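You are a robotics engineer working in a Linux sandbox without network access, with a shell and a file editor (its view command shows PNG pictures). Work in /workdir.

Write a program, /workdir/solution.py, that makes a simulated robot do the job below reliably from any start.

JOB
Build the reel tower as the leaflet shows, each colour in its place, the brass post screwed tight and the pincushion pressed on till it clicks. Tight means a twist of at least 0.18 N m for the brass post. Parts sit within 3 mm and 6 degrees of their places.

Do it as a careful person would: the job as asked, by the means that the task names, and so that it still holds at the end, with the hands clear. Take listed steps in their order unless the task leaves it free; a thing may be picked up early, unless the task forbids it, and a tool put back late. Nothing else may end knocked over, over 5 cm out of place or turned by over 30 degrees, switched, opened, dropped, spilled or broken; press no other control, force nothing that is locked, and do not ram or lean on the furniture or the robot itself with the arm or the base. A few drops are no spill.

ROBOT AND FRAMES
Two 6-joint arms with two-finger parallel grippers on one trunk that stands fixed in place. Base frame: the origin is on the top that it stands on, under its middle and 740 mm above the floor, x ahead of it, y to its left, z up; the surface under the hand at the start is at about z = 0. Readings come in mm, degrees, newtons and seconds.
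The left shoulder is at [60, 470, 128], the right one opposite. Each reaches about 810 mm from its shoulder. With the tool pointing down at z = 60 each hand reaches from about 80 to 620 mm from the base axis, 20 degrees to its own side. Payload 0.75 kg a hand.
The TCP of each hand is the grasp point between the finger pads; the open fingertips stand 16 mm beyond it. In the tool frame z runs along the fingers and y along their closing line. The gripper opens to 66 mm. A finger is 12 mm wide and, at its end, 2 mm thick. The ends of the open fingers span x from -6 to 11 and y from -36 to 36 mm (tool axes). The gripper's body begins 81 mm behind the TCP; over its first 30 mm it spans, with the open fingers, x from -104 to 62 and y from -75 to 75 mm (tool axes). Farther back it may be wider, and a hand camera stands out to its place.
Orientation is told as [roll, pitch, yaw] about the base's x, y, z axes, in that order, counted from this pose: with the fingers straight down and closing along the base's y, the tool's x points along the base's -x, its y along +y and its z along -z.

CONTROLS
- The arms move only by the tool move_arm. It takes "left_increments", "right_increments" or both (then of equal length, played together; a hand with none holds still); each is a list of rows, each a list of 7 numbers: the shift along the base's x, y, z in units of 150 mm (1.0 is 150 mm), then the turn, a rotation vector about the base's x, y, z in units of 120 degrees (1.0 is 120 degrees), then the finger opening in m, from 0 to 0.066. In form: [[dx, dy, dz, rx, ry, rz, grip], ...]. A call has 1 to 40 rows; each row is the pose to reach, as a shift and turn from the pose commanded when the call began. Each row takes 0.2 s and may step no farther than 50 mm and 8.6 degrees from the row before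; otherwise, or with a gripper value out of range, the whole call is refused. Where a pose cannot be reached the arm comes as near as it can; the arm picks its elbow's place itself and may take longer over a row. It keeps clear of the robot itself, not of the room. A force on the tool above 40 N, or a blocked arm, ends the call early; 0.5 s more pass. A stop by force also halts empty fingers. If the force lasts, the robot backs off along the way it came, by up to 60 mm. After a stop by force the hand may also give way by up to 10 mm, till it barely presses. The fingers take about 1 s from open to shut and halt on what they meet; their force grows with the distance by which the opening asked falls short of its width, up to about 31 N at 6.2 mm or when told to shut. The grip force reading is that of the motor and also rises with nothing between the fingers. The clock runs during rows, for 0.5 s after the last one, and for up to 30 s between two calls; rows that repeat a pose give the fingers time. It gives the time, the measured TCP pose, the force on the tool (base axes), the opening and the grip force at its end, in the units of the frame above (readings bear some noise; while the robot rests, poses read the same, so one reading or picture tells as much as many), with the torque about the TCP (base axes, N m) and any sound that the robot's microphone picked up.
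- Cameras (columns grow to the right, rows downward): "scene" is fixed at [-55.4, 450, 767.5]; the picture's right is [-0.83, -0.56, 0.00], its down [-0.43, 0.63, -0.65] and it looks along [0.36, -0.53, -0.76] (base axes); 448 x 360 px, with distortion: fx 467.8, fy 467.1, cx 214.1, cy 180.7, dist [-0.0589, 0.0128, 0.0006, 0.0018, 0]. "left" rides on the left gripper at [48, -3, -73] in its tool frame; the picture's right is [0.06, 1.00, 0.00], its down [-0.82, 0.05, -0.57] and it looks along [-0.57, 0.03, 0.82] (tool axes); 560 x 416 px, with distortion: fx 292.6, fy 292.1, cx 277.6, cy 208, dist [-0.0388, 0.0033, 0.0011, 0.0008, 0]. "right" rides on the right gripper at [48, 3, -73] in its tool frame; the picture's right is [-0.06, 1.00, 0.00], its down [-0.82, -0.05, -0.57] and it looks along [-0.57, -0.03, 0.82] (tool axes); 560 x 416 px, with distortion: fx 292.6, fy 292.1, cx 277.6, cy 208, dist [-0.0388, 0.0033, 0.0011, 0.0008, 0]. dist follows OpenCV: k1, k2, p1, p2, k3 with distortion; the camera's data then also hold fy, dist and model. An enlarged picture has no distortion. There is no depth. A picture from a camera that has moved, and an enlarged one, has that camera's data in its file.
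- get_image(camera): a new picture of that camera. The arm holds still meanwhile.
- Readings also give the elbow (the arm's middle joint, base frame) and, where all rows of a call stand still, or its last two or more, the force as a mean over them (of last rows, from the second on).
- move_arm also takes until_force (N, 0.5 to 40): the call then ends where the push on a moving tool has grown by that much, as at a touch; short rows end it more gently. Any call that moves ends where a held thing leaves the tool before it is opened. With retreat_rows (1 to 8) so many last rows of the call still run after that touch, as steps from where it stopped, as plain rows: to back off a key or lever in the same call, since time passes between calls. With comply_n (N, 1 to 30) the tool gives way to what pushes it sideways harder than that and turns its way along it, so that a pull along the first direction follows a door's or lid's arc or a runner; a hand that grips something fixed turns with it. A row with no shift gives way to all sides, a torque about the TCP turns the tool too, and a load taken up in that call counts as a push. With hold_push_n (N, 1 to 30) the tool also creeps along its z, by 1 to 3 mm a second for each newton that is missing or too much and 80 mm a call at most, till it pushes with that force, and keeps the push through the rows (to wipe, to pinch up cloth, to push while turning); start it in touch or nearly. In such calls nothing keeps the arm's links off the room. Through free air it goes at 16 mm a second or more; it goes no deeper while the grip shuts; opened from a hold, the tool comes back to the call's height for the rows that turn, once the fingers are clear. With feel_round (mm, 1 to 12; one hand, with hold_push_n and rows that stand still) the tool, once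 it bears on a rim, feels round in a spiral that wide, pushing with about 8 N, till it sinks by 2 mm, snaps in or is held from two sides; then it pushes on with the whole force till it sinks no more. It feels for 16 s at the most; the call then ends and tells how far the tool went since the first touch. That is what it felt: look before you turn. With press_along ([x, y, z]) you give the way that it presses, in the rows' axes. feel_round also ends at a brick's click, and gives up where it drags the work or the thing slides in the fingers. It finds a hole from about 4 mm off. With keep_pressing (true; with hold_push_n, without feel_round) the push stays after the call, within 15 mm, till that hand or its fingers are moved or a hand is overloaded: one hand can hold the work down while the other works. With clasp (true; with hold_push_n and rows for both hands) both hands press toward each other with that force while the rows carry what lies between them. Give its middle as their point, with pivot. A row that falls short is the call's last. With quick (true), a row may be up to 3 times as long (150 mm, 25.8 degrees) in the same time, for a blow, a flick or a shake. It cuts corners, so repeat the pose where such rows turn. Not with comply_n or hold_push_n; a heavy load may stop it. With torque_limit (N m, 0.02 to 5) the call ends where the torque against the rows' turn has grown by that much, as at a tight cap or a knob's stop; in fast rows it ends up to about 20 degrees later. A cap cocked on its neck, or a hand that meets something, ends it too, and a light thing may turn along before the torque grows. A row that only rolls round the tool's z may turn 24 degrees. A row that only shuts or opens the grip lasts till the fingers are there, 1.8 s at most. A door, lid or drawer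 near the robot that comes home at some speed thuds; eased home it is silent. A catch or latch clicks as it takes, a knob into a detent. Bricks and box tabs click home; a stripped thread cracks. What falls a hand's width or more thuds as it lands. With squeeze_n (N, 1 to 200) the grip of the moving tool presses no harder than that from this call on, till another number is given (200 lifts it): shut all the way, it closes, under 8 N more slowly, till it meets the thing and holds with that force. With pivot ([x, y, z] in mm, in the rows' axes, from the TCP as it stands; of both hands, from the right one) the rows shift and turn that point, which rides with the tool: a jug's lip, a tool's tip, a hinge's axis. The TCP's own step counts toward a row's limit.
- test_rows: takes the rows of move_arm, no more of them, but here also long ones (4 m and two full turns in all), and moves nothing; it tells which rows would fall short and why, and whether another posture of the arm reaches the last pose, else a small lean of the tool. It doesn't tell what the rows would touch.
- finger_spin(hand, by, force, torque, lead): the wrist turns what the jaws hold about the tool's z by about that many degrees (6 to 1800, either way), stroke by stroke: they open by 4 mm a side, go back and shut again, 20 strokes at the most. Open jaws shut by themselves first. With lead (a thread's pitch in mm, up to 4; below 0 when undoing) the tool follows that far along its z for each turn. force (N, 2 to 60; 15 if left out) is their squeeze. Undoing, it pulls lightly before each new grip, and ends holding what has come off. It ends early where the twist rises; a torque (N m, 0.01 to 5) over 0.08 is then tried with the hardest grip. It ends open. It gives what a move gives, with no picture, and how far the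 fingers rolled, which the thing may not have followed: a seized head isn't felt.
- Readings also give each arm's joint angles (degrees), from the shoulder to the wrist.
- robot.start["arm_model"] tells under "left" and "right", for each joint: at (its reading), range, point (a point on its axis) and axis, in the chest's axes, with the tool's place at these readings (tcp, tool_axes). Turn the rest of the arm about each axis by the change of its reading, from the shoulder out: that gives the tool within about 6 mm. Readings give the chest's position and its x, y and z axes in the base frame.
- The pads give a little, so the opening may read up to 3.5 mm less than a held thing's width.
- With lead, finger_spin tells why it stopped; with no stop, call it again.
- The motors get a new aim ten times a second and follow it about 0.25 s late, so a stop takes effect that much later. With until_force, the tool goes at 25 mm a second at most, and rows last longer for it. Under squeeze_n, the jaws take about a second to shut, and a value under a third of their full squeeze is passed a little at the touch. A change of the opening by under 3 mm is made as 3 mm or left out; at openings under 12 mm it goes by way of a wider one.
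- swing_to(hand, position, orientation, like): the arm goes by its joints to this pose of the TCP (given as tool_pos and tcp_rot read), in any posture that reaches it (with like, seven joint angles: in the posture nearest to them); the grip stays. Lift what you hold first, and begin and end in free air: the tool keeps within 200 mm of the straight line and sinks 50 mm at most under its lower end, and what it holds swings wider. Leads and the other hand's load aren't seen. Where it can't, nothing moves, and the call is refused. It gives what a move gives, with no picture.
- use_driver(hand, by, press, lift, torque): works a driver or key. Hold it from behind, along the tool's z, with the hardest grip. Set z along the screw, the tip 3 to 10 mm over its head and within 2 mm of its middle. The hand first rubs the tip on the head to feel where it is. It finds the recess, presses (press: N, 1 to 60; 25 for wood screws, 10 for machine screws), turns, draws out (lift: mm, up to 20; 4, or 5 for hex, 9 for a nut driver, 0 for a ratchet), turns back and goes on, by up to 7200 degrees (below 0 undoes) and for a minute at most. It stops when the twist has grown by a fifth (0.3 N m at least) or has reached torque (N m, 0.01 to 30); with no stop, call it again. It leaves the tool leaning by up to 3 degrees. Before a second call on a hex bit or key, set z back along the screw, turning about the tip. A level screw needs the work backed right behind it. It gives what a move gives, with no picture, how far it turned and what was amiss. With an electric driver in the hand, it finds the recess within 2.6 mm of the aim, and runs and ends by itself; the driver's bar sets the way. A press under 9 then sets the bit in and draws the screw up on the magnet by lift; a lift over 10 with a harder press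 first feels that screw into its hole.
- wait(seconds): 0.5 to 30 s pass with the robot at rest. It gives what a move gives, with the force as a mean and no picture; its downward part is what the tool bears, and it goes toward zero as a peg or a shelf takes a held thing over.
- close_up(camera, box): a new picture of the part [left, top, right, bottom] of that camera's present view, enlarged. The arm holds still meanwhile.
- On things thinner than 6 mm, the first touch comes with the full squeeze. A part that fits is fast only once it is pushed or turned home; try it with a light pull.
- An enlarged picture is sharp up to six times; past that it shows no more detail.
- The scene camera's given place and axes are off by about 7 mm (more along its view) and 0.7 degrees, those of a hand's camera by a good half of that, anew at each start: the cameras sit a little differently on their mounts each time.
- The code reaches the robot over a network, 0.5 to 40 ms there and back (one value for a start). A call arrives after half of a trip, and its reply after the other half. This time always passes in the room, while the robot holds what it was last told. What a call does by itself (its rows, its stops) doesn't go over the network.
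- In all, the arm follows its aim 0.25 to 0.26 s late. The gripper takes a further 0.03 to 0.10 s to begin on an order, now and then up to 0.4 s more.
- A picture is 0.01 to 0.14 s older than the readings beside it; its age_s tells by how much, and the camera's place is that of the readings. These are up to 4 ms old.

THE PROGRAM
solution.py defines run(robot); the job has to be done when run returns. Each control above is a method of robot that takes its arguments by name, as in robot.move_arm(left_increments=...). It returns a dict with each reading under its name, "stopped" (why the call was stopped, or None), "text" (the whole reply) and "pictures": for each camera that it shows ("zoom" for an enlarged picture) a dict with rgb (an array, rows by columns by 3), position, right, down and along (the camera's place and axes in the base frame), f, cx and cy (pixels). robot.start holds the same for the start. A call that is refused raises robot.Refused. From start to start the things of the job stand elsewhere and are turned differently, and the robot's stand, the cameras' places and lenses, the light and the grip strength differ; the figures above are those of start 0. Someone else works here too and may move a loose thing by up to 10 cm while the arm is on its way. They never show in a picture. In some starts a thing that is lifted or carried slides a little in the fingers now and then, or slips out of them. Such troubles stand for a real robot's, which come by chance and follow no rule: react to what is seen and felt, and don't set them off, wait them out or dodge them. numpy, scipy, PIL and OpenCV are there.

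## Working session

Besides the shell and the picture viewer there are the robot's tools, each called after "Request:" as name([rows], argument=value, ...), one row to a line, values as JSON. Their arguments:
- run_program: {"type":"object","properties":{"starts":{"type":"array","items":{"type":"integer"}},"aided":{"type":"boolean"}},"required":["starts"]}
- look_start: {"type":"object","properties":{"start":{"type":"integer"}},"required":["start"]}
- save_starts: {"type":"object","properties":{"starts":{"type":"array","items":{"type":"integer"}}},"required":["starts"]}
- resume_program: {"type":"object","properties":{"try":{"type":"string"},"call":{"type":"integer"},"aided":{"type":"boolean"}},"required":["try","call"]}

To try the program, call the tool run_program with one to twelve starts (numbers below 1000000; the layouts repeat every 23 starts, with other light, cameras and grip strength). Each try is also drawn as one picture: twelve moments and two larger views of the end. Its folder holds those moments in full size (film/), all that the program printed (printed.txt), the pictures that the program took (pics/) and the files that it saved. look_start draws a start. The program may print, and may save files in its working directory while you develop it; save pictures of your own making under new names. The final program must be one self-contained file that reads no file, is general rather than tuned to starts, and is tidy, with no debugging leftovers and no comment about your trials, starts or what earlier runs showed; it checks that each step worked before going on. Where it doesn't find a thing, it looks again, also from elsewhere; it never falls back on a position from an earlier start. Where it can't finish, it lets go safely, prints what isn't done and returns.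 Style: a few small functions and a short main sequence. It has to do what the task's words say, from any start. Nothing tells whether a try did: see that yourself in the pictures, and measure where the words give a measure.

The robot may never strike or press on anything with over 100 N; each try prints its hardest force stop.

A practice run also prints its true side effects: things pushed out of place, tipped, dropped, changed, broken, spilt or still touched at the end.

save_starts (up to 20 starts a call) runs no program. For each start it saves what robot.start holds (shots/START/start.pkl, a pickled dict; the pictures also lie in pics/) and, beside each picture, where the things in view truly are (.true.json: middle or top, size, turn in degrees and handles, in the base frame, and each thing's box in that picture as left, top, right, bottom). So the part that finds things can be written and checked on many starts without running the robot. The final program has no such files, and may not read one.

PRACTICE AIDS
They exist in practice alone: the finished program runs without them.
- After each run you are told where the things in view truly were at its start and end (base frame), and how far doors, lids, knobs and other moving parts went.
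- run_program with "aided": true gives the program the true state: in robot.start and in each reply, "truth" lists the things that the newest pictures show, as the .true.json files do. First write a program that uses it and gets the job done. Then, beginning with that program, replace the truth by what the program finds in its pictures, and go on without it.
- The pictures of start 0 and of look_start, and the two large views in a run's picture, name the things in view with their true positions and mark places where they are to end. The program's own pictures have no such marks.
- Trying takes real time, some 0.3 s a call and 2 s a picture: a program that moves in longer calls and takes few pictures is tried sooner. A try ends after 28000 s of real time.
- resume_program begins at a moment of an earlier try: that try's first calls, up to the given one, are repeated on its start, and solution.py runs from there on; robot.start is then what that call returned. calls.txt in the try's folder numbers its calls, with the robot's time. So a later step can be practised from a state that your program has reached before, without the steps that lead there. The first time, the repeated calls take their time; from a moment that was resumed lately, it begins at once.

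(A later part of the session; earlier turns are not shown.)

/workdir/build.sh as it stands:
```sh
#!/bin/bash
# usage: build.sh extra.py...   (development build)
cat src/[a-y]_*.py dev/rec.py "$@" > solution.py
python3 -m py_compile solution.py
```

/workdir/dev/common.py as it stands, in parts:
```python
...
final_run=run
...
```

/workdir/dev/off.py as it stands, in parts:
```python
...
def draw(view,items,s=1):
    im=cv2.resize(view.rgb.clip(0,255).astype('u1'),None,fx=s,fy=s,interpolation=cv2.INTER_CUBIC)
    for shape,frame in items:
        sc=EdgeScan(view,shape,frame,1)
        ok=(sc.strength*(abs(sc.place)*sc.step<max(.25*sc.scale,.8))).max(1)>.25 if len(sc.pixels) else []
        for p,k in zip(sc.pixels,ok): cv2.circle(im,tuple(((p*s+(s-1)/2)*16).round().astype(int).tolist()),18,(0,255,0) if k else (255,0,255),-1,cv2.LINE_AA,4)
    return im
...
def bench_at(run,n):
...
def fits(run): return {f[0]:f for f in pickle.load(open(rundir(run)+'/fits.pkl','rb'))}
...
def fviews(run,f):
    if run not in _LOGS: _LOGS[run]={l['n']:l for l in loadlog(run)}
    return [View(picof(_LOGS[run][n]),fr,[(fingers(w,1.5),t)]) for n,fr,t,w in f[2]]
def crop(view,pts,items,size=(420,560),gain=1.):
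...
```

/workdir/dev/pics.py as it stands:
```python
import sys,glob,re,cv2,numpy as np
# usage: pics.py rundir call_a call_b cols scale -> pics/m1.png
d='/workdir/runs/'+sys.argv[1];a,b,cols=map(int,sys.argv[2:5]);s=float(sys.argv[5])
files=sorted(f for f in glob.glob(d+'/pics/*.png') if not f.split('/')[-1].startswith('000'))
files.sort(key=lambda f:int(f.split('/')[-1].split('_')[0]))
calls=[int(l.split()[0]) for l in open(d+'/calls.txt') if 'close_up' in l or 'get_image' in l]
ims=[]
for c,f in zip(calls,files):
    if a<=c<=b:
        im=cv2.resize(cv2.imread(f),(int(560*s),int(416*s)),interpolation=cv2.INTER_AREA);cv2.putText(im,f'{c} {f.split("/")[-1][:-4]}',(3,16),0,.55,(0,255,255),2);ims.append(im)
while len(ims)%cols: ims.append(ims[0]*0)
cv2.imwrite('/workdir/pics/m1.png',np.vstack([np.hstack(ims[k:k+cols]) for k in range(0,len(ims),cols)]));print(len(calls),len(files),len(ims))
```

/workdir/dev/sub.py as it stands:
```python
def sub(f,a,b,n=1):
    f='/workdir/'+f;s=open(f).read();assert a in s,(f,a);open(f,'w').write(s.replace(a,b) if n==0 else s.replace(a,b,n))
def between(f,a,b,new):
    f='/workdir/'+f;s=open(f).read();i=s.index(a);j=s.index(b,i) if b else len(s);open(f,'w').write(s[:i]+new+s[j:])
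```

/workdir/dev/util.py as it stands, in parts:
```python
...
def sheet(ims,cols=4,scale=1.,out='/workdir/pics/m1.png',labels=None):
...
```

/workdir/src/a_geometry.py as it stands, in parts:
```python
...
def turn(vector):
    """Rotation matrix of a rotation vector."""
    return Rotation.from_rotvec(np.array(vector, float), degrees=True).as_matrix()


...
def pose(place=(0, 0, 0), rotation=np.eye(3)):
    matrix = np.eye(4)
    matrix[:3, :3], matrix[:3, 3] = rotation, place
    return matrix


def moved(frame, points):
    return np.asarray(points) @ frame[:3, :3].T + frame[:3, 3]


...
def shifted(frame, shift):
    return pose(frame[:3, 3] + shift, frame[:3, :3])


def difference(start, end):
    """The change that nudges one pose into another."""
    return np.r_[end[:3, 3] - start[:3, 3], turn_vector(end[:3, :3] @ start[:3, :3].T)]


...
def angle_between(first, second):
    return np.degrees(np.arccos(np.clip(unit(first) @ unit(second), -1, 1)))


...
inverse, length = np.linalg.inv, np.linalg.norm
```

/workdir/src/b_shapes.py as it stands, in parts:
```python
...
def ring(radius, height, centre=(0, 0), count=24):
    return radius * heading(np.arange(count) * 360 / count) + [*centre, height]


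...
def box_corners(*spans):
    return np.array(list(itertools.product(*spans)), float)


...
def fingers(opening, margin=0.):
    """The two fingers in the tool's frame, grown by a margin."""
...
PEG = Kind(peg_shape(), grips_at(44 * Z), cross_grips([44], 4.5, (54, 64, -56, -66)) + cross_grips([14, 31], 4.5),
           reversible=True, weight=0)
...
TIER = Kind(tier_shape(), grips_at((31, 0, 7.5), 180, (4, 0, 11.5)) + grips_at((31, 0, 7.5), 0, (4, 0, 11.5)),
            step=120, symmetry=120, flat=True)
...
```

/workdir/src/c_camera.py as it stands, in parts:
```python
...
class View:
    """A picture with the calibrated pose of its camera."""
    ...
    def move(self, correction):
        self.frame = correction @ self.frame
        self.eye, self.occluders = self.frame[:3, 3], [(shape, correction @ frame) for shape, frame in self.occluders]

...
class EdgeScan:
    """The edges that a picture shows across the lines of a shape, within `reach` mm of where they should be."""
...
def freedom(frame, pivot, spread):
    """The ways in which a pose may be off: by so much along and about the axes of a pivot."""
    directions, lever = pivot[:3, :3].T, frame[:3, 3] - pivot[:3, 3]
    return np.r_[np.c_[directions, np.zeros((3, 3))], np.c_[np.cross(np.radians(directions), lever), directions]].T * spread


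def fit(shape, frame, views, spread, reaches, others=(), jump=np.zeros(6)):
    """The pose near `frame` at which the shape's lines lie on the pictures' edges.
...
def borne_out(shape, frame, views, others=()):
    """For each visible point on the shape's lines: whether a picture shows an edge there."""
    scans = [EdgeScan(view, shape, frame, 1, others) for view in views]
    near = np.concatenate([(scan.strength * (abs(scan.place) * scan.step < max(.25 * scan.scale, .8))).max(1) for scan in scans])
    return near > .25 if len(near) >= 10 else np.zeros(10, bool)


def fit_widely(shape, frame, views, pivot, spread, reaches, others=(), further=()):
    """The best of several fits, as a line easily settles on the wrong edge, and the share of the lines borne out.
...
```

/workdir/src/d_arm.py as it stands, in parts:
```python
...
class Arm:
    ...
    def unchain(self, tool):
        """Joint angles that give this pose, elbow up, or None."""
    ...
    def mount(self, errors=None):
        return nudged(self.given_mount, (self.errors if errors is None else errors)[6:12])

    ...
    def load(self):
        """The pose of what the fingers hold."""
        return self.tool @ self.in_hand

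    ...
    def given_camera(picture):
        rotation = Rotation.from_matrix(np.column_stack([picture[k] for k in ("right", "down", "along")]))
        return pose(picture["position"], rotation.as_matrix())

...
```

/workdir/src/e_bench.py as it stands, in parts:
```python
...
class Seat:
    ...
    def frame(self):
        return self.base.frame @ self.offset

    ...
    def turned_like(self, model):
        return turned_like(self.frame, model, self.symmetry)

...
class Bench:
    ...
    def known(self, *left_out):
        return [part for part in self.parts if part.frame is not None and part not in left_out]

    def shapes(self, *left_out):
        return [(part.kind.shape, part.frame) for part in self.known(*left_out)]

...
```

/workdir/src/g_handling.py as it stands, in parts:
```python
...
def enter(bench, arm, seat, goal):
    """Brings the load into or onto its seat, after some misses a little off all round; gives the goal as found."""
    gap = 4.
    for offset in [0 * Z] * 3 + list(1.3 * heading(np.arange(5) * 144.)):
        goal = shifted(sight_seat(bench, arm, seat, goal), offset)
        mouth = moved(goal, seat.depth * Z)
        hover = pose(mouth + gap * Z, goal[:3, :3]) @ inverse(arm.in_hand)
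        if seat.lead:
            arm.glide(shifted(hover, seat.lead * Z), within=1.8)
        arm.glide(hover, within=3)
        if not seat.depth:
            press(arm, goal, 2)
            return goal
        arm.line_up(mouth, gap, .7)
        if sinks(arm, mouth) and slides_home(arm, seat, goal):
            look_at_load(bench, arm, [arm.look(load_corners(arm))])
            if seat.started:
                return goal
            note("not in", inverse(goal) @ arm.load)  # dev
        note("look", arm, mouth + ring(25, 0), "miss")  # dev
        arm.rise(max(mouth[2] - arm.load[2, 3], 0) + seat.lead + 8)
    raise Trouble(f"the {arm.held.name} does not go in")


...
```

View /workdir/pics/m1.png

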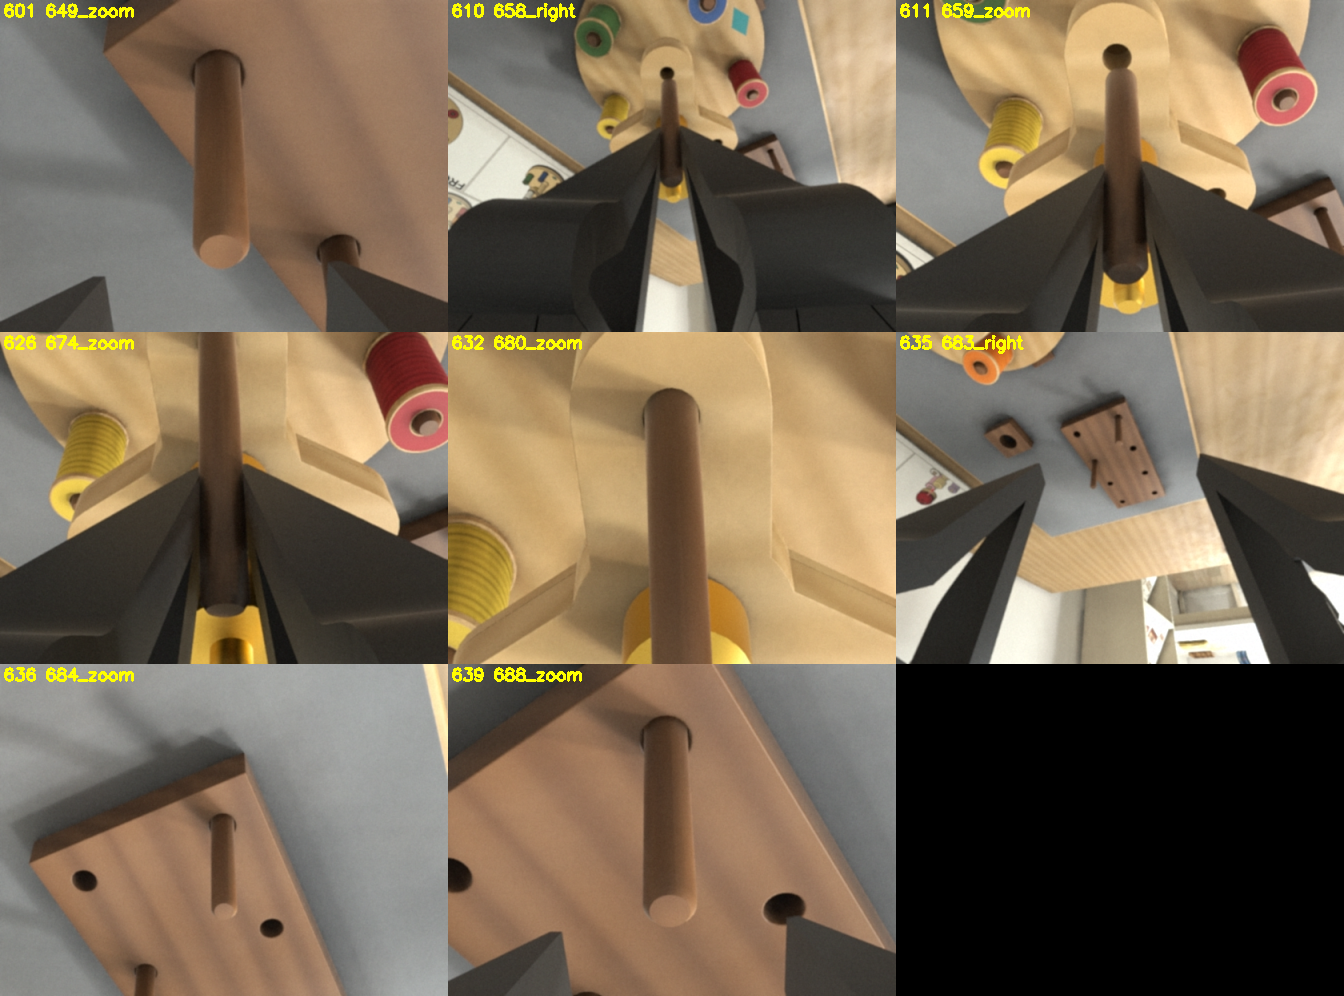

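```bash
cd /workdir && cat dev/off.py dev/util.py | cut -c1-260; grep -c "not in" runs/03[012]_*/dev.txt | grep -v ":0"; cat runs/033_start114/pics/748_zoom.json | head -c 900
```

```text
"""offline helpers on top of src"""
import sys,glob,os; sys.path.insert(0,'/workdir/dev')
exec(''.join(open(f).read() for f in sorted(glob.glob('/workdir/src/[a-y]_*.py'))))
from util import *
def fake(log,d):
    class R:
        start=dict(log[0]['res'])
        test_rows=staticmethod(lambda **k:{'text':''});Refused=KeyError
    R.start['pictures']={c:dict(p,rgb=np.array(Image.open(f'{d}/pics/000_{c}.png').convert('RGB'))) for c,p in R.start['pictures'].items()}
    return R
def viewof(arm,l):
    arm.take_readings(l['state'],np.array(l['state'][arm.side+'_joint angles'])[[0,1,3,4,5,6]])
    return arm.view_of(picof(l))
def draw(view,items,s=1):
    im=cv2.resize(view.rgb.clip(0,255).astype('u1'),None,fx=s,fy=s,interpolation=cv2.INTER_CUBIC)
    for shape,frame in items:
        sc=EdgeScan(view,shape,frame,1)
        ok=(sc.strength*(abs(sc.place)*sc.step<max(.25*sc.scale,.8))).max(1)>.25 if len(sc.pixels) else []
        for p,k in zip(sc.pixels,ok): cv2.circle(im,tuple(((p*s+(s-1)/2)*16).round().astype(int).tolist()),18,(0,255,0) if k else (255,0,255),-1,cv2.LINE_AA,4)
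    return im
def plane(view,O,U,V,ur,vr,s,grid=5):
    a,b=np.meshgrid(np.arange(*ur,1/s),np.arange(*vr,1/s)[::-1])
    im=view.colours(view.project(O+a[...,None]*U+b[...,None]*V)).clip(0,255).astype('u1');H,W=a.shape
    for u in range(int(np.ceil(ur[0]/grid))*grid,int(ur[1]),grid):
        for v in range(int(np.ceil(vr[0]/grid))*grid,int(vr[1]),grid):
            c=(int(round((u-ur[0])*s)),int(round(H-1-(v-vr[0])*s)))
            cv2.circle(im,c,2 if u%10==0 and v%10==0 else 1,(255,0,0) if u==0 or v==0 else (0,255,255),-1)
            if u==0 and v%10==0: cv2.putText(im,str(v),(0,c[1]+4),0,.45,(0,255,0))
    return im
def note(*a): pass
def survey_of(d):
    P,F,E=pickle.load(open(d+'/survey.pkl','rb'))
    return [View(p,fr,[(fingers(66,1.5),t)],g) for p,fr,t,g in P],F
def bench_at(run,n):
    import gzip
    d=rundir(run);cks=sorted(int(f.split('ck')[-1][:-4]) for f in glob.glob(d+'/ck*.pkl'));k=max([c for c in cks if c<=n] or cks[:1])
    parts,arms,tries=pickle.load(gzip.open(f'{d}/ck{k}.pkl','rb'))
    global Arm
    A=Arm;Arm=lambda *a:A.__new__(A);B=Bench(None);Arm=A;steps=leaflet_steps(B);B.surveyed=True
    if run[:3]<'023': parts=parts[:7]+parts[17:]+parts[7:17]
    for p,x in zip(B.parts,parts): p.frame,p.last,p.loose=x[:3]
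    for a,dd in zip(B.arms,arms): a.__dict__.update(dd);a.held=None if a.held is None else B.parts[a.held];a.robot=type('R',(),{'test_rows':staticmethod(lambda **k:{'text':''}),'Refused':KeyError})
    return B,steps
def view_at(B,log,n):
    l=[l for l in log if l['n']==n][0];arm=getattr(B,l['args']['camera']);arm.drift=np.eye(4)
    return arm,viewof(arm,l)
def fits(run): return {f[0]:f for f in pickle.load(open(rundir(run)+'/fits.pkl','rb'))}
_LOGS={}
def fviews(run,f):
    if run not in _LOGS: _LOGS[run]={l['n']:l for l in loadlog(run)}
    return [View(picof(_LOGS[run][n]),fr,[(fingers(w,1.5),t)]) for n,fr,t,w in f[2]]
def crop(view,pts,items,size=(420,560),gain=1.):
    px=view.project(pts);c=(px.min(0)+px.max(0))/2;s=min(np.array(size)/(np.ptp(px,axis=0)+1e-3));
    M=np.array([[s,0,size[0]/2-s*c[0]],[0,s,size[1]/2-s*c[1]]])
    im=cv2.warpAffine((255*(view.rgb/255).clip(0,1)**gain).astype('u1'),M,size,flags=cv2.INTER_CUBIC)
    for shape,frame in items:
        sc=EdgeScan(view,shape,frame,1)
        ok=(sc.strength*(abs(sc.place)*sc.step<max(.25*sc.scale,.8))).max(1)>.25 if len(sc.pixels) else []
        for p,k in zip(sc.pixels,ok): cv2.circle(im,tuple(((M@[*p,1])*16).round().astype(int).tolist()),18,(0,255,0) if k else (255,0,255),-1,cv2.LINE_AA,4)
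    return im
import json,glob,pickle,numpy as np,cv2
from PIL import Image
np.set_printoptions(precision=2,suppress=True,linewidth=200)
def rundir(n): return sorted(glob.glob(f'/workdir/runs/{n}*'))[0]
def load(run,n,cam='*'):
    d=run if '/' in run else rundir(run)
    f=sorted(glob.glob(f'{d}/pics/{n:03d}_{cam}.png'))[0]
    p=json.load(open(f[:-4]+'.json'))
    p={k:(np.array(v) if isinstance(v,list) else v) for k,v in p.items()}
    p['rgb']=np.array(Image.open(f).convert('RGB'))
    return p
def rectify(pic,z,x0,x1,y0,y1,s):
    # top view, x up, y left
    xs=np.arange(x1,x0,-1/s);ys=np.arange(y1,y0,-1/s)
    X,Y=np.meshgrid(xs,ys,indexing='ij')
    P=np.stack([X,Y,np.full_like(X,z)],-1)-pic['position']
    d=P@pic['along'];a=P@pic['right']/d;b=P@pic['down']/d
    if 'dist' in pic:
        k1,k2,p1,p2,k3=pic['dist'];r=a*a+b*b;g=1+k1*r+k2*r*r
        a,b=a*g+2*p1*a*b+p2*(r+2*a*a),b*g+p1*(r+2*b*b)+2*p2*a*b
    u=pic['cx']+pic['f']*a;v=pic['cy']+pic.get('fy',pic['f'])*b
    return cv2.remap(pic['rgb'],u.astype('f4'),v.astype('f4'),cv2.INTER_CUBIC)
def loadlog(run):
    d=run if '/' in run else rundir(run)
    log=pickle.load(open(d+'/log.pkl','rb'))
    fs=[f for f in sorted(glob.glob(d+'/pics/*.png'),key=lambda f:int(f.split('/')[-1].split('_')[0])) if not f.split('/')[-1].startswith('000')]
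    k=0;state=log[0]['res']
    for l in log[1:]:
        if 'right_tool_pos' in l['res']: state=l['res']
        l['state']=state
        if l['name'] in('get_image','close_up'):
            l['file']=fs[k];k+=1
    return log
def picof(l):
    p=dict(list(l['res']['pictures'].values())[0]);p['rgb']=np.array(Image.open(l['file']).convert('RGB'));return p
def sheet(ims,cols=4,scale=1.,out='/workdir/pics/m1.png',labels=None):
    from PIL import ImageDraw
    ims=[Image.open(i).convert('RGB') if isinstance(i,str) else Image.fromarray(np.clip(i,0,255).astype('u1')) for i in ims]
    ims=[i.resize((int(i.width*scale),int(i.height*scale)),Image.LANCZOS) for i in ims]
    w=max(i.width for i in ims);h=max(i.height for i in ims)
    M=Image.new('RGB',(w*cols,h*((len(ims)+cols-1)//cols)))
    for k,i in enumerate(ims):
        if labels: ImageDraw.Draw(i).text((3,3),str(labels[k]),fill=(0,255,0),font_size=14)
        M.paste(i,((k%cols)*w,(k//cols)*h))
    M.save(out)
def vs(run,ns,cols=4,scale=.75,out='/workdir/pics/m1.png'):
    d=run if '/' in run else rundir(run)
    sheet([f'{d}/v{n:03d}.jpg' for n in ns],cols,scale,out)
{"position": [250.1, -23.9, 217.0], "right": [0.8673, 0.4957, -0.0457], "down": [0.3264, -0.4969, 0.8041], "along": [0.3758, -0.7123, -0.5928], "f": 600.6, "cx": 248.7, "cy": 266.1, "age_s": 0.032}
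```

```bash
cd /workdir && grep -v 'note("truth"' src/g_handling.py > /tmp/g && cp /tmp/g src/g_handling.py && python3 - <<'E'
import sys;sys.path.insert(0,'dev')
from sub import *
sub('src/g_handling.py','''        note("look", arm, mouth + ring(25, 0), "miss")  # dev\n''','')
E
cat > dev/abort.py <<'E'
_note=note
class Halt(Exception): pass
def note(what,*a):
    _note(what,*a)
    if what=='TROUBLE' and 'where it was put' in str(a[0]): raise Halt
    if what=='step' and a[2].part.name in('white reel','pink reel','purple reel'): raise Halt
def body(robot):
    try: final_run(robot)
    except Halt: print('halted')
E
./build.sh dev/common.py dev/abort.py
```

```text
(no output)
```

Request:
run_program(starts=[114,115])

```text
start 114: the program ran to its end; ended at 932 s after 756 calls; force stops 0; side effects: none; picture: runs/034_start114/film.png
truly, at the start (base frame, mm): reel peg middle [255.0, 200.0, 40.0], turned -90.0 degrees; silk reel middle [483.0, -52.0, 31.0], turned 60.0 degrees; reel peg middle [255.0, 152.0, 40.0], turned -90.0 degrees; silk reel middle [177.0, -163.0, 31.0], turned -150.0 degrees; reel peg middle [255.0, 104.0, 40.0], turned -90.0 degrees; silk reel middle [323.0, -549.0, 13.0], turned -4.0 degrees; reel peg middle [255.0, 56.0, 40.0], turned -90.0 degrees; silk reel middle [217.0, -439.0, 31.0], turned 72.0 degrees; reel peg middle [310.0, 200.0, 40.0], turned -90.0 degrees; silk reel middle [140.0, -173.0, 13.0], turned 90.0 degrees; reel peg middle [310.0, 152.0, 40.0], turned -90.0 degrees; silk reel middle [481.0, -415.0, 31.0], turned 24.0 degrees; reel peg middle [310.0, 104.0, 40.0], turned -90.0 degrees; silk reel middle [265.0, -426.0, 31.0], turned -136.0 degrees; reel peg middle [310.0, 56.0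, 40.0], turned -90.0 degrees; silk reel middle [483.0, -215.0, 31.0], turned 92.0 degrees
truly, at the end (base frame, mm): reel peg middle [321.0, -56.0, 50.0], turned -101.0 degrees; silk reel middle [247.0, -79.0, 55.0], turned 74.0 degrees; reel peg middle [368.0, -119.0, 50.0], turned -124.0 degrees; silk reel middle [322.0, -55.0, 55.0], turned -121.0 degrees; silk reel middle [368.0, -119.0, 55.0], turned -105.0 degrees; reel peg middle [338.0, -120.0, 142.0], turned 28.0 degrees; silk reel middle [322.0, -182.0, 55.0], turned 101.0 degrees; silk reel middle [246.0, -158.0, 55.0], turned -90.0 degrees; reel peg middle [246.0, -158.0, 50.0], turned -108.0 degrees; silk reel middle [481.0, -415.0, 31.0], turned 24.0 degrees; reel peg middle [282.0, -87.0, 142.0], turned -97.0 degrees; silk reel middle [265.0, -426.0, 31.0], turned -136.0 degrees; reel peg middle [282.0, -151.0, 142.0], turned -92.0 degrees; silk reel middle [483.0, -215.0, 31.0], turned 92.0 degrees; tower column middle [300.0, -119.0, 78.0], turned 31.0 degrees; upper tier middle [296.0, -127.0, 115.0], turned 150.0 degrees
Trying again: the yellow reel cannot be lined up with its seat.
Trying again: the right arm was stopped: stopped in row 3 (right hand): the held thing left the tool; the commanded pose is now the measured one.
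halted

start 115: the program ran to its end; ended at 880 s after 676 calls; force stops 0; side effects: none; picture: runs/034_start115/film.png
truly, at the start (base frame, mm): reel peg middle [255.0, 200.0, 40.0], turned -90.0 degrees; silk reel middle [428.0, -194.0, 31.0], turned -130.0 degrees; reel peg middle [255.0, 152.0, 40.0], turned -90.0 degrees; silk reel middle [136.0, -147.0, 13.0], turned -88.0 degrees; reel peg middle [255.0, 104.0, 40.0], turned -90.0 degrees; silk reel middle [483.0, -383.0, 31.0], turned 60.0 degrees; reel peg middle [255.0, 56.0, 40.0], turned -90.0 degrees; silk reel middle [189.0, 34.0, 31.0], turned 8.0 degrees; reel peg middle [310.0, 200.0, 40.0], turned -90.0 degrees; reel peg middle [310.0, 152.0, 40.0], turned -90.0 degrees; silk reel middle [356.0, -478.0, 31.0], turned 115.0 degrees; reel peg middle [310.0, 104.0, 40.0], turned -90.0 degrees; silk reel middle [253.0, -505.0, 31.0], turned -154.0 degrees; reel peg middle [310.0, 56.0, 40.0], turned -90.0 degrees; silk reel middle [427.0, -338.0, 31.0], turned -175.0 degrees; tower column middle [414.0, -98.0, 67.0], turned 0.0 degrees
truly, at the end (base frame, mm): silk reel middle [246.0, -80.0, 55.0], turned 168.0 degrees; reel peg middle [367.0, -119.0, 50.0], turned -124.0 degrees; silk reel middle [321.0, -57.0, 55.0], turned 45.0 degrees; silk reel middle [368.0, -119.0, 55.0], turned 15.0 degrees; reel peg middle [337.0, -119.0, 142.0], turned 29.0 degrees; silk reel middle [321.0, -183.0, 55.0], turned -22.0 degrees; silk reel middle [247.0, -158.0, 55.0], turned -121.0 degrees; reel peg middle [246.0, -158.0, 50.0], turned -102.0 degrees; silk reel middle [356.0, -478.0, 31.0], turned 115.0 degrees; reel peg middle [281.0, -87.0, 142.0], turned -108.0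 degrees; silk reel middle [253.0, -505.0, 31.0], turned -154.0 degrees; reel peg middle [282.0, -152.0, 142.0], turned -89.0 degrees; silk reel middle [427.0, -338.0, 31.0], turned -175.0 degrees; tower column middle [300.0, -119.0, 78.0], turned 32.0 degrees; upper tier middle [295.0, -128.0, 115.0], turned 151.0 degrees; brass post middle [300.0, -119.0, 152.0], turned 119.0 degrees
Trying again: the red reel is not where it was.
halted
```

```bash
cd /workdir && cat > dev/t20.py <<'E'
import sys;sys.path.insert(0,'/workdir/dev')
from off import *
def case(run,ref,side,nums):
    B,steps=bench_at(ref,9999);arm=getattr(B,side);arm.drift=np.eye(4);out=[]
    for n in nums:
        p=load(f'/workdir/runs/{run}',n);told=arm.given_camera(p)@inverse(arm.given_mount)
        rp=shifted(told,-np.median(arm.offsets,0));arm.read_pose=rp;arm.joints=arm.unchain(rp)
        out.append((View(p,arm.tool@arm.mount(),[(fingers(8.3,1.3),arm.tool)],arm.grey),arm.tool))
    return B,steps,arm,out
CASES=[('033_start114','034_start114','left',(735,736,748),'peg for the purple reel'),('033_start115','034_start115','right',(658,659,674),'peg for the white reel')]
def rebuild(run,ref,side,nums,name):
    B,steps,arm,V=case(run,ref,side,nums)
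    seat=[s for st in steps for s in st if s.part.name==name][0];part=seat.part;part.frame=None
    views=[v for v,_ in V[:2]];tool=V[1][1]
    tier=seat.base;f,s=fit_widely(TIER.shape,tier.frame,views,pose(tier.middle),[4,4,3,.8,.8,2],(10,3,1.2),B.shapes(tier))
    corr=tier.frame@inverse(f)
    for v,_ in V: v.move(corr)
    tool=corr@tool;t2=corr@V[2][1]
    best=max((fit_widely(PEG.shape,tool@inverse(g),views,tool@pose(9*Z),[2,.8,2,2.5,4,2],(8,3,1.2),B.shapes(part)) for g in PEG.grips if abs((tool@inverse(g))[2,2])>.985),key=lambda r:r[1])
    return B,seat,views,V[2][0],t2,inverse(tool)@best[0],s,best[1]
if __name__=='__main__':
    ims=[]
    for c in CASES:
        B,seat,views,view,t2,inh,s,s2=rebuild(*c);before=t2@inh;pads=t2@pose(9*Z)
        print(c[0],'tier',round(s,2),'peg',round(s2,2),'load-seat',difference(seat.turned_like(before),before).round(1))
        further=[pads@pose(rotation=turn(sw*Y))@inverse(pads)@before@pose(sl*Z) for sw in (0,-10,10,-20,20,-35,35,-50,50) for sl in (0,-7,7,14) if sw or sl]
        f,s=fit_widely(PEG.shape,before,[view],pads,[2,.8,2,2.5,4,2],(8,3,1.2),B.shapes(seat.part),further)
        print('  as now',round(s,2),difference(before,f).round(1),difference(seat.turned_like(f),f).round(1))
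        R=[]
        for st in [before]+further:
            g=fit(PEG.shape,st,[view],freedom(st,pads,[2,.8,2,2.5,4,2]),(8,3,1.2),B.shapes(seat.part));m=borne_out(PEG.shape,g,[view],B.shapes(seat.part));R.append(((m-.35).sum(),m.mean(),len(m),g))
        print('  first',np.round(R[0][:3],2))
        for r in sorted(R,key=lambda r:-r[0])[:3]: print('  ',np.round(r[:3],2),difference(seat.turned_like(r[3]),r[3]).round(1))
        ims+=[draw(views[1],[(PEG.shape,views[1].occluders[0][1]@inh)]),draw(view,[(PEG.shape,f)]),draw(view,[(PEG.shape,max(R,key=lambda r:r[0])[3])])]
    sheet(ims,3,.85)
E
OMP_NUM_THREADS=1 python3 dev/t20.py
```

```text
033_start114 tier 0.88 peg 0.8 load-seat [-2.4 -1.3 -1.6 -0.6 -0.8 -0. ]
  as now 0.85 [-2.6  3.   1.2  1.3  2.5 -0.2] [-5.   1.7 -0.4  0.6  1.6  0. ]
  first [22.55  0.83 47.  ]
   [29.2   0.96 48.  ] [-6.5  4.6  7.4 10.5  7.1  0. ]
   [29.2   0.96 48.  ] [-6.8  5.   7.5 11.   7.5  0. ]
   [28.75  0.73 75.  ] [-4.4  1.5  9.7 -0.7 -0.4 -0. ]
033_start115 tier 0.8 peg 0.8 load-seat [ 0.9  1.6  3.7  0.7 -0.5 -0. ]
  as now 0.89 [-4.  -6.4  2.4 -7.5  4.5  0.1] [-3.1 -4.8  6.1 -6.8  4.   0. ]
  first [29.9  0.8 66. ]
   [37.65  0.97 61.  ] [ -4.5  -6.7   5.4 -11.1   7.    0. ]
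   [36.65  0.95 61.  ] [ -4.8  -7.1   5.4 -11.5   7.3   0. ]
   [36.05  0.98 57.  ] [ -4.6  -7.    5.  -12.    7.6   0. ]
```

View /workdir/pics/m1.png

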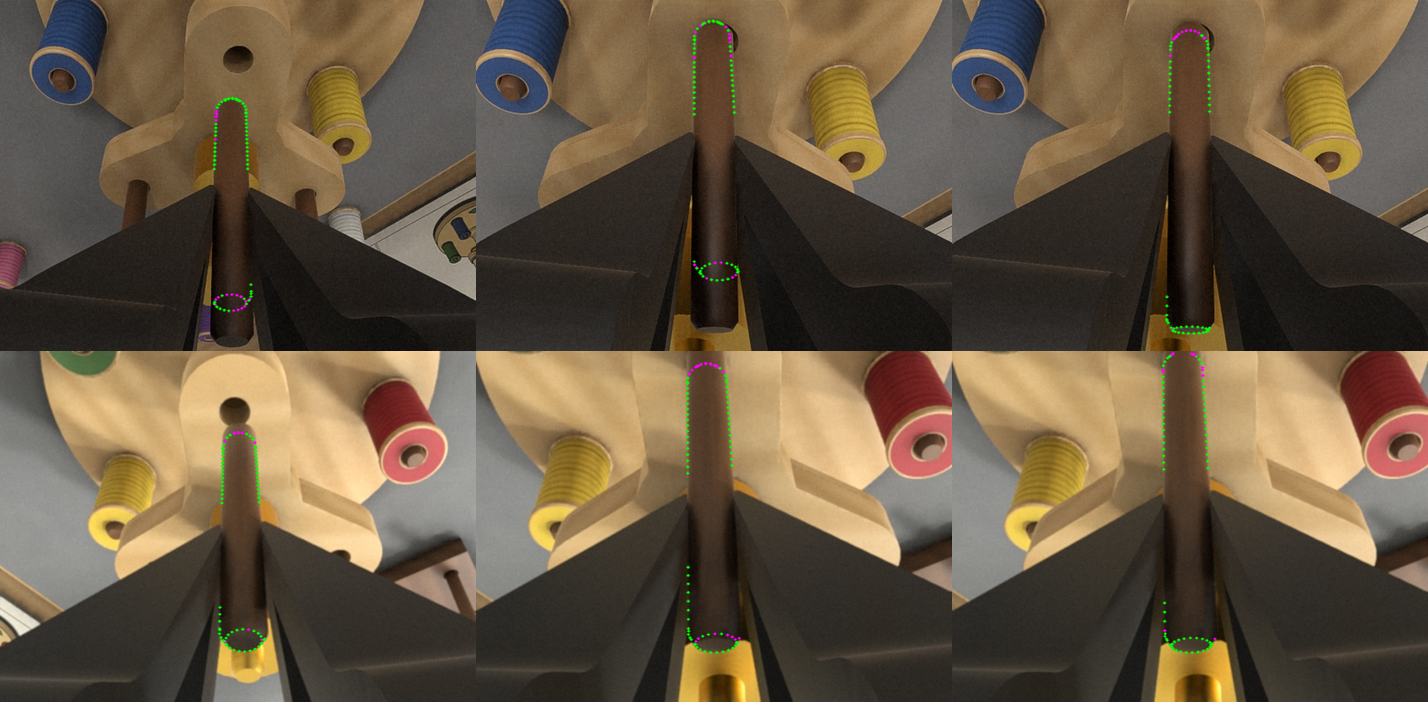

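```bash
cd /workdir && cat > dev/t21.py <<'E'
import sys;sys.path.insert(0,'/workdir/dev')
from t20 import *
ims=[]
for c in CASES:
    B,seat,views,view,t2,inh,s,s2=rebuild(*c);t1=views[1].occluders[0][1]
    g=min(PEG.grips,key=lambda g:length(difference(inverse(g),turned_like(inh,inverse(g),15))));nom=inverse(g)
    print(c[0],'tilt',angle_between(g[:3,2],-Z).round())
    for v,t in ((views[1],t1),(view,t2)):
        pads=t@pose(9*Z);R=[]
        for sw in (0,-7,7,-14,14,-21,21):
          for sl in (0,-5,5,10,15):
            st=pads@pose(rotation=turn(sw*Y))@inverse(pads)@t@nom@pose(sl*Z)
            f=fit(PEG.shape,st,[v],freedom(st,pads,[2,.8,2,2.5,4,2]),(8,3,1.2));m=borne_out(PEG.shape,f,[v]);R.append(((m-.35).sum(),m.mean(),len(m),f))
        R.sort(key=lambda r:-r[0])
        for r in R[:3]:
            l=inverse(t@nom)@r[3];print('  ',np.round(r[:3],2),'tip',l[:3,3].round(1),'top',(moved(l,62*Z)-62*Z).round(1),'swing',np.degrees(l[0,2]).round(1))
        pts=moved(t@nom,box_corners((-14,14),(-9,9),(-8,76)))
        ims+=[crop(v,pts,[],(300,620),.6),crop(v,pts,[(PEG.shape,R[0][3])],(300,620),.6)][:1]
        print()
sheet(ims,4,1)
E
OMP_NUM_THREADS=1 python3 dev/t21.py
```

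```text
033_start114 tilt 24.0
   [46.05  0.95 77.  ] tip [-1.5  0.   9.2] top [-0.8  0.1  9.2] swing 0.6
   [45.4   0.95 76.  ] tip [-1.5  0.   9.1] top [-0.5  0.1  9.1] swing 0.9
   [43.6   0.87 84.  ] tip [2.  0.5 5. ] top [-3.5 -0.5  4.8] swing -5.1

   [44.9   0.87 86.  ] tip [2.  0.5 1. ] top [-3.  -0.3  0.8] swing -4.6
   [44.15  0.97 71.  ] tip [-6.2 -0.3 11. ] top [ 3.8  0.6 10.2] swing 9.2
   [44.15  0.97 71.  ] tip [-6.2 -0.3 10.9] top [ 4.   0.6 10.1] swing 9.4

033_start115 tilt 12.0
   [43.3   0.88 82.  ] tip [-4.4  0.2  1.2] top [-0.6  0.3  1.1] swing 3.5
   [42.65  0.88 81.  ] tip [-4.   0.2  0.3] top [0.9 0.2 0.1] swing 4.5
   [38.    0.82 80.  ] tip [-1.3  0.1  1.2] top [-0.8  0.3  1.2] swing 0.5

   [44.3   0.89 82.  ] tip [-11.3   0.2   2.8] top [4.8 0.3 0.7] swing 14.8
   [41.05  0.88 77.  ] tip [-11.9   0.3   3. ] top [4.8 0.2 0.6] swing 15.5
   [40.7   0.87 78.  ] tip [-11.6   0.2   2.5] top [5.5 0.3 0.1] swing 15.8
```

View /workdir/pics/m1.png

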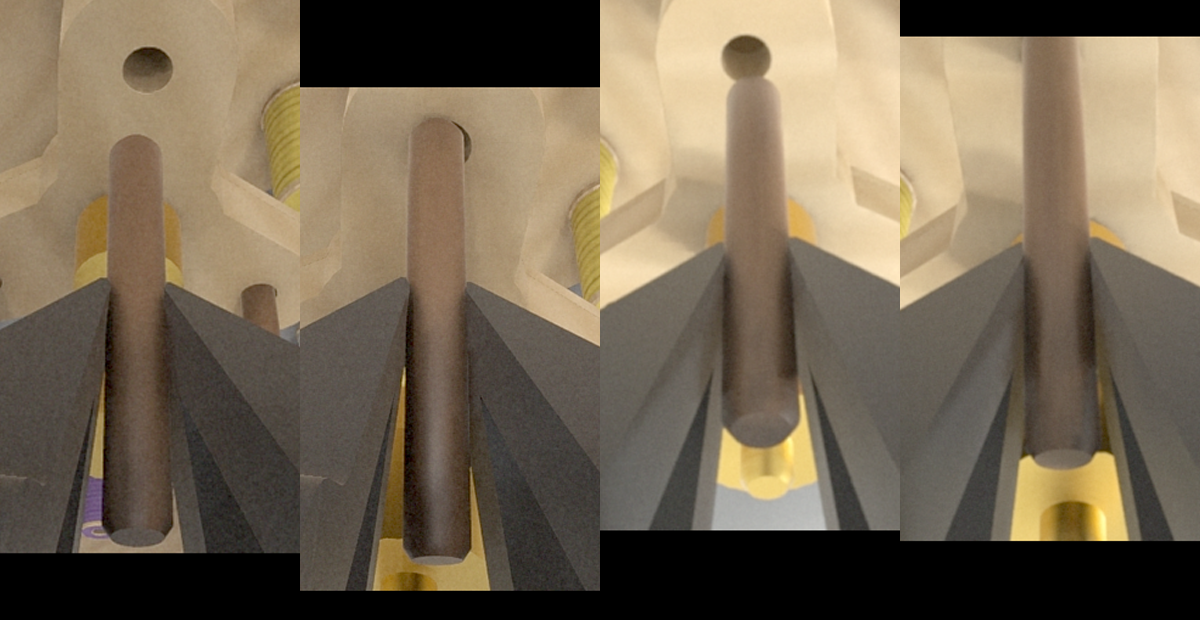

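```bash
cd /workdir
cat > dev/t22.py <<'E'
import sys;sys.path.insert(0,'/workdir/dev')
from off import *
import re,collections
S=collections.defaultdict(list)
for d in sorted(glob.glob('/workdir/runs/03[0124]_*')):
    run=d.split('/')[-1];F=fits(run);L=open(d+'/dev.txt').read().split('\n');off=None
    for k,l in enumerate(L):
        if 'sunk' in l: off=np.array(re.search(r'off \[(.*?)\]',l).group(1).split(),float)
        if l.startswith('   home') and off is not None:
            m=re.match(r'   v(\d+) ',L[k+1]) or (L[k+1].startswith('   tenon') and re.match(r'   v(\d+) ',L[k+2]))
            if m:
                f=F[int(m.group(1))];name=f[1];kind='peg' if name.startswith('peg') else 'reel' if name.endswith('reel') else name
                ch=difference(f[3],f[4]);S[kind].append((length(ch[:3]),angle_between(f[3][:3,2],f[4][:3,2]),length(off[:2]),f[5],run,f[0],l.split()[1]));off=None
for k,v in S.items():
    a=np.array([x[:4] for x in v]);print(k,len(v),'pct 50/90/97/100 shift',np.percentile(a[:,0],[50,90,97,100]).round(1),'tilt',np.percentile(a[:,1],[50,90,97,100]).round(1),'off',np.percentile(a[:,2],[50,90,97,100]).round(1),'support 0/3/10/50',np.percentile(a[:,3],[0,3,10,50]).round(2))
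for x in sorted(S['peg'],key=lambda x:-x[0])[:16]: print(np.round(x[:4],2),x[4:])
E
OMP_NUM_THREADS=1 python3 dev/t22.py
```

```text
peg 298 pct 50/90/97/100 shift [1.3 2.2 2.7 8.3] tilt [ 1.3  2.3  3.1 11.6] off [0.5 1.1 1.7 3.6] support 0/3/10/50 [0.81 0.88 0.9  0.96]
reel 290 pct 50/90/97/100 shift [0.2 0.7 1.4 1.9] tilt [0.2 1.  1.8 2.9] off [0.9 1.6 1.8 2.9] support 0/3/10/50 [0.69 0.76 0.8  0.88]
column 36 pct 50/90/97/100 shift [0.5 1.6 2.6 2.6] tilt [0.3 1.  1.6 1.7] off [0.9 1.5 1.8 1.9] support 0/3/10/50 [0.62 0.63 0.7  0.75]
tier 36 pct 50/90/97/100 shift [0.1 0.3 0.6 0.7] tilt [0.1 0.5 0.9 1.3] off [0.6 1.1 1.3 1.9] support 0/3/10/50 [0.83 0.85 0.87 0.89]
brass post 36 pct 50/90/97/100 shift [0.3 0.4 0.5 0.6] tilt [0.4 0.7 0.8 0.8] off [0.7 1.3 1.6 2.1] support 0/3/10/50 [0.86 0.87 0.88 0.9 ]
pincushion 34 pct 50/90/97/100 shift [0.2 0.7 0.8 1. ] tilt [0.3 1.1 2.  2.6] off [1.  1.9 2.  2.2] support 0/3/10/50 [0.79 0.79 0.83 0.88]
[ 8.3  11.58  0.67  1.  ] ('032_start111', 137, '5')
[8.05 6.38 0.4  0.81] ('030_start70', 146, '10')
[3.45 2.74 1.44 0.97] ('031_start88', 52, '0')
[3.04 1.97 0.61 0.98] ('030_start63', 160, '0')
[3.   1.66 1.02 0.93] ('030_start54', 148, '0')
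[2.82 2.27 0.63 0.95] ('031_start95', 157, '0')
[2.79 2.39 0.61 0.94] ('031_start98', 55, '0')
[2.75 2.46 0.9  0.89] ('034_start115', 50, '0')
[2.74 1.93 0.82 1.  ] ('031_start85', 173, '5')
[2.64 4.08 1.25 0.94] ('031_start83', 54, '0')
[2.6  3.2  0.3  0.93] ('034_start115', 136, '0')
[2.54 2.44 0.81 1.  ] ('031_start78', 142, '0')
[2.52 2.05 0.45 0.93] ('031_start95', 65, '0')
[2.49 2.2  0.5  0.9 ] ('031_start83', 149, '0')
[2.46 4.67 0.91 0.86] ('032_start108', 52, '0')
[2.43 1.96 1.12 0.97] ('032_start106', 54, '0')
```

```bash
cd /workdir && cat > dev/t23.py <<'E'
"""candidate fits for pegs in the hand -> /tmp/cand{K}.pkl"""
import sys;sys.path.insert(0,'/workdir/dev')
from t20 import *
import re,time
K=int(sys.argv[1]);OUT=[]
def cands(views,t,base,others):
    pads=t@pose(9*Z);R=[]
    for sw in (0,-10,10,-20,20):
      for sl in (0,-7,7,14):
        st=pads@pose(rotation=turn(sw*Y))@inverse(pads)@base@pose(sl*Z)
        f=fit(PEG.shape,st,views,freedom(st,pads,[2,.8,2,2.5,4,2]),(8,3,1.2),others)
        sc=[EdgeScan(v,PEG.shape,f,1,others) for v in views]
        R.append((f,[((s.strength*(abs(s.place)*s.step<max(.25*s.scale,.8))).max(1).astype('f2'),moved(inverse(f),s.points)[:,2].astype('f2')) for s in sc]))
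    return R
if K==0:
  for c in CASES:
    B,seat,views,view,t2,inh,s,s2=rebuild(*c);t1=views[1].occluders[0][1];true=inh@pose({'033_start114':[-1.5,0,9.2],'033_start115':[0,0,0]}[c[0]])
    OUT+=[(c[0],0,'sight',t1@inh,cands(views,t1,t1@inh,B.shapes(seat.part))),(c[0],0,'bad',t2@inh,cands([view],t2,t2@inh,B.shapes(seat.part)))]
for d in sorted(glob.glob('/workdir/runs/03[124]_*'))[K::2]:
    run=d.split('/')[-1];F=fits(run);L=open(d+'/dev.txt').read().split('\n');n=0
    for k,l in enumerate(L):
        m=l.startswith('   home') and re.match(r'   v(\d+) peg',L[k+1])
        if m:
            n+=1
            if n not in(2,6,7,8) and run[:3]!='034': continue
            f=F[int(m.group(1))];g=F[f[0]-1]
            if g[1]!=f[1]: continue
            B,steps=bench_at(run,f[2][0][0]);others=[(p.kind.shape,p.frame) for p in B.known() if p.name!=f[1]]
            for tag,h in (('sight',g),('in',f)):
                views=fviews(run,h);ref=h[4] if tag=='sight' else h[3]
                OUT.append((run,h[0],tag,ref,cands(views,h[2][-1][2],ref,others)))
    _LOGS.clear();pickle.dump(OUT,open(f'/tmp/cand{K}.pkl','wb'))
E
sed -i 's/^from off import \*/from off import *\nfrom off import _LOGS/' dev/t23.py; sed -i 's/^from t20 import \*/from t20 import *\nfrom off import _LOGS/' dev/t23.py; time (OMP_NUM_THREADS=1 python3 dev/t23.py 0 & OMP_NUM_THREADS=1 python3 dev/t23.py 1; wait)
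```

```text
real	1m10.144s
user	2m15.272s
sys	0m0.534s
```

```bash
cd /workdir && cat > dev/t24.py <<'E'
import sys;sys.path.insert(0,'/workdir/dev')
from off import *
C=pickle.load(open('/tmp/cand0.pkl','rb'))+pickle.load(open('/tmp/cand1.pkl','rb'))
def cat(r): return np.concatenate([a for a,_ in r]).astype(float),np.concatenate([b for _,b in r]).astype(float)
def ends(n,z,soft):
    v=np.clip(n/.6,0,1)**2 if soft else n>.25
    parts=[v[z<2],v[z>60],v[(z>=2)&(z<=60)]]
    return sum((p.sum()+.5*4)/(len(p)+4) for p in parts)/3
SC={'now':lambda n,z:((n>.25)-.35).sum(),'pen.7':lambda n,z:((n>.25)-.7).sum(),'mean':lambda n,z:(n>.25).mean(),'softmean':lambda n,z:n.mean(),
    'soft-.4':lambda n,z:(n-.4).sum(),'soft-.5':lambda n,z:(n-.5).sum(),'ends':lambda n,z:ends(n,z,0),'endsoft':lambda n,z:ends(n,z,1)}
def err(ref,f): return max(length(moved(f,h*Z)-moved(ref,h*Z)) for h in (0,62))
for name,sc in SC.items():
    o=[]
    for tag in('sight','in'):
        bad=0;margins=[];N=0
        for run,n,t,ref,R in C:
            if t!=tag or n==0: continue
            N+=1;s=np.array([sc(*cat(r)) for _,r in R]);e=np.array([err(ref,f) for f,_ in R])
            if (e<3).any() and (e>5).any(): margins.append((s[e<3].max()-s[e>5].max())/abs(s[e<3].max()))
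            bad+=e[s.argmax()]>4
        o.append(f'{tag} wrong {bad}/{N} margin pct 0/3/10/50 {np.percentile(margins,[0,3,10,50]).round(2)}')
    sp=[]
    for run,n,t,ref,R in C[:4]:
        f=R[np.argmax([sc(*cat(r)) for _,r in R])][0];l=inverse(ref)@f;sp.append(f'[{l[0,3]:.0f} {l[2,3]:.0f} {np.degrees(l[0,2]):.0f}]')
    print(f'{name:9}',*o,*sp,sep=' | ')
E
OMP_NUM_THREADS=1 python3 dev/t24.py
```

```text
now       | sight wrong 8/112 margin pct 0/3/10/50 [-0.33 -0.1   0.02  0.15] | in wrong 47/112 margin pct 0/3/10/50 [-1.89 -0.39 -0.16  0.03] | [-5 8 6] | [-7 9 13] | [-3 0 2] | [-10 2 14]
pen.7     | sight wrong 6/112 margin pct 0/3/10/50 [-1.45 -0.23  0.19  0.5 ] | in wrong 20/112 margin pct 0/3/10/50 [-9.   -0.38 -0.08  0.26] | [-5 8 6] | [-7 9 13] | [-3 0 2] | [-10 2 14]
mean      | sight wrong 6/112 margin pct 0/3/10/50 [-0.09 -0.02  0.04  0.12] | in wrong 11/112 margin pct 0/3/10/50 [-0.29 -0.06  0.    0.09] | [-5 8 6] | [-7 9 13] | [-3 0 2] | [-10 1 15]
softmean  | sight wrong 3/112 margin pct 0/3/10/50 [-0.1   0.03  0.06  0.14] | in wrong 14/112 margin pct 0/3/10/50 [-0.44 -0.1  -0.01  0.08] | [-5 8 6] | [-7 9 13] | [-3 0 2] | [-10 1 15]
soft-.4   | sight wrong 5/112 margin pct 0/3/10/50 [-0.3  -0.06  0.11  0.27] | in wrong 31/112 margin pct 0/3/10/50 [-2.26 -0.68 -0.13  0.11] | [-5 8 6] | [-7 9 13] | [-3 0 2] | [-10 2 14]
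soft-.5   | sight wrong 4/112 margin pct 0/3/10/50 [-0.41 -0.02  0.19  0.41] | in wrong 22/112 margin pct 0/3/10/50 [-3.14 -0.87 -0.12  0.19] | [-5 8 6] | [-7 9 13] | [-3 0 2] | [-10 2 14]
ends      | sight wrong 1/112 margin pct 0/3/10/50 [-0.08  0.05  0.08  0.17] | in wrong 21/112 margin pct 0/3/10/50 [-0.19 -0.03 -0.01  0.05] | [-5 8 6] | [-7 9 13] | [-3 0 2] | [-10 1 15]
endsoft   | sight wrong 1/112 margin pct 0/3/10/50 [-0.13  0.08  0.11  0.19] | in wrong 12/112 margin pct 0/3/10/50 [-0.26 -0.03  0.01  0.06] | [-5 8 6] | [-7 9 13] | [-3 0 2] | [-10 1 15]
```

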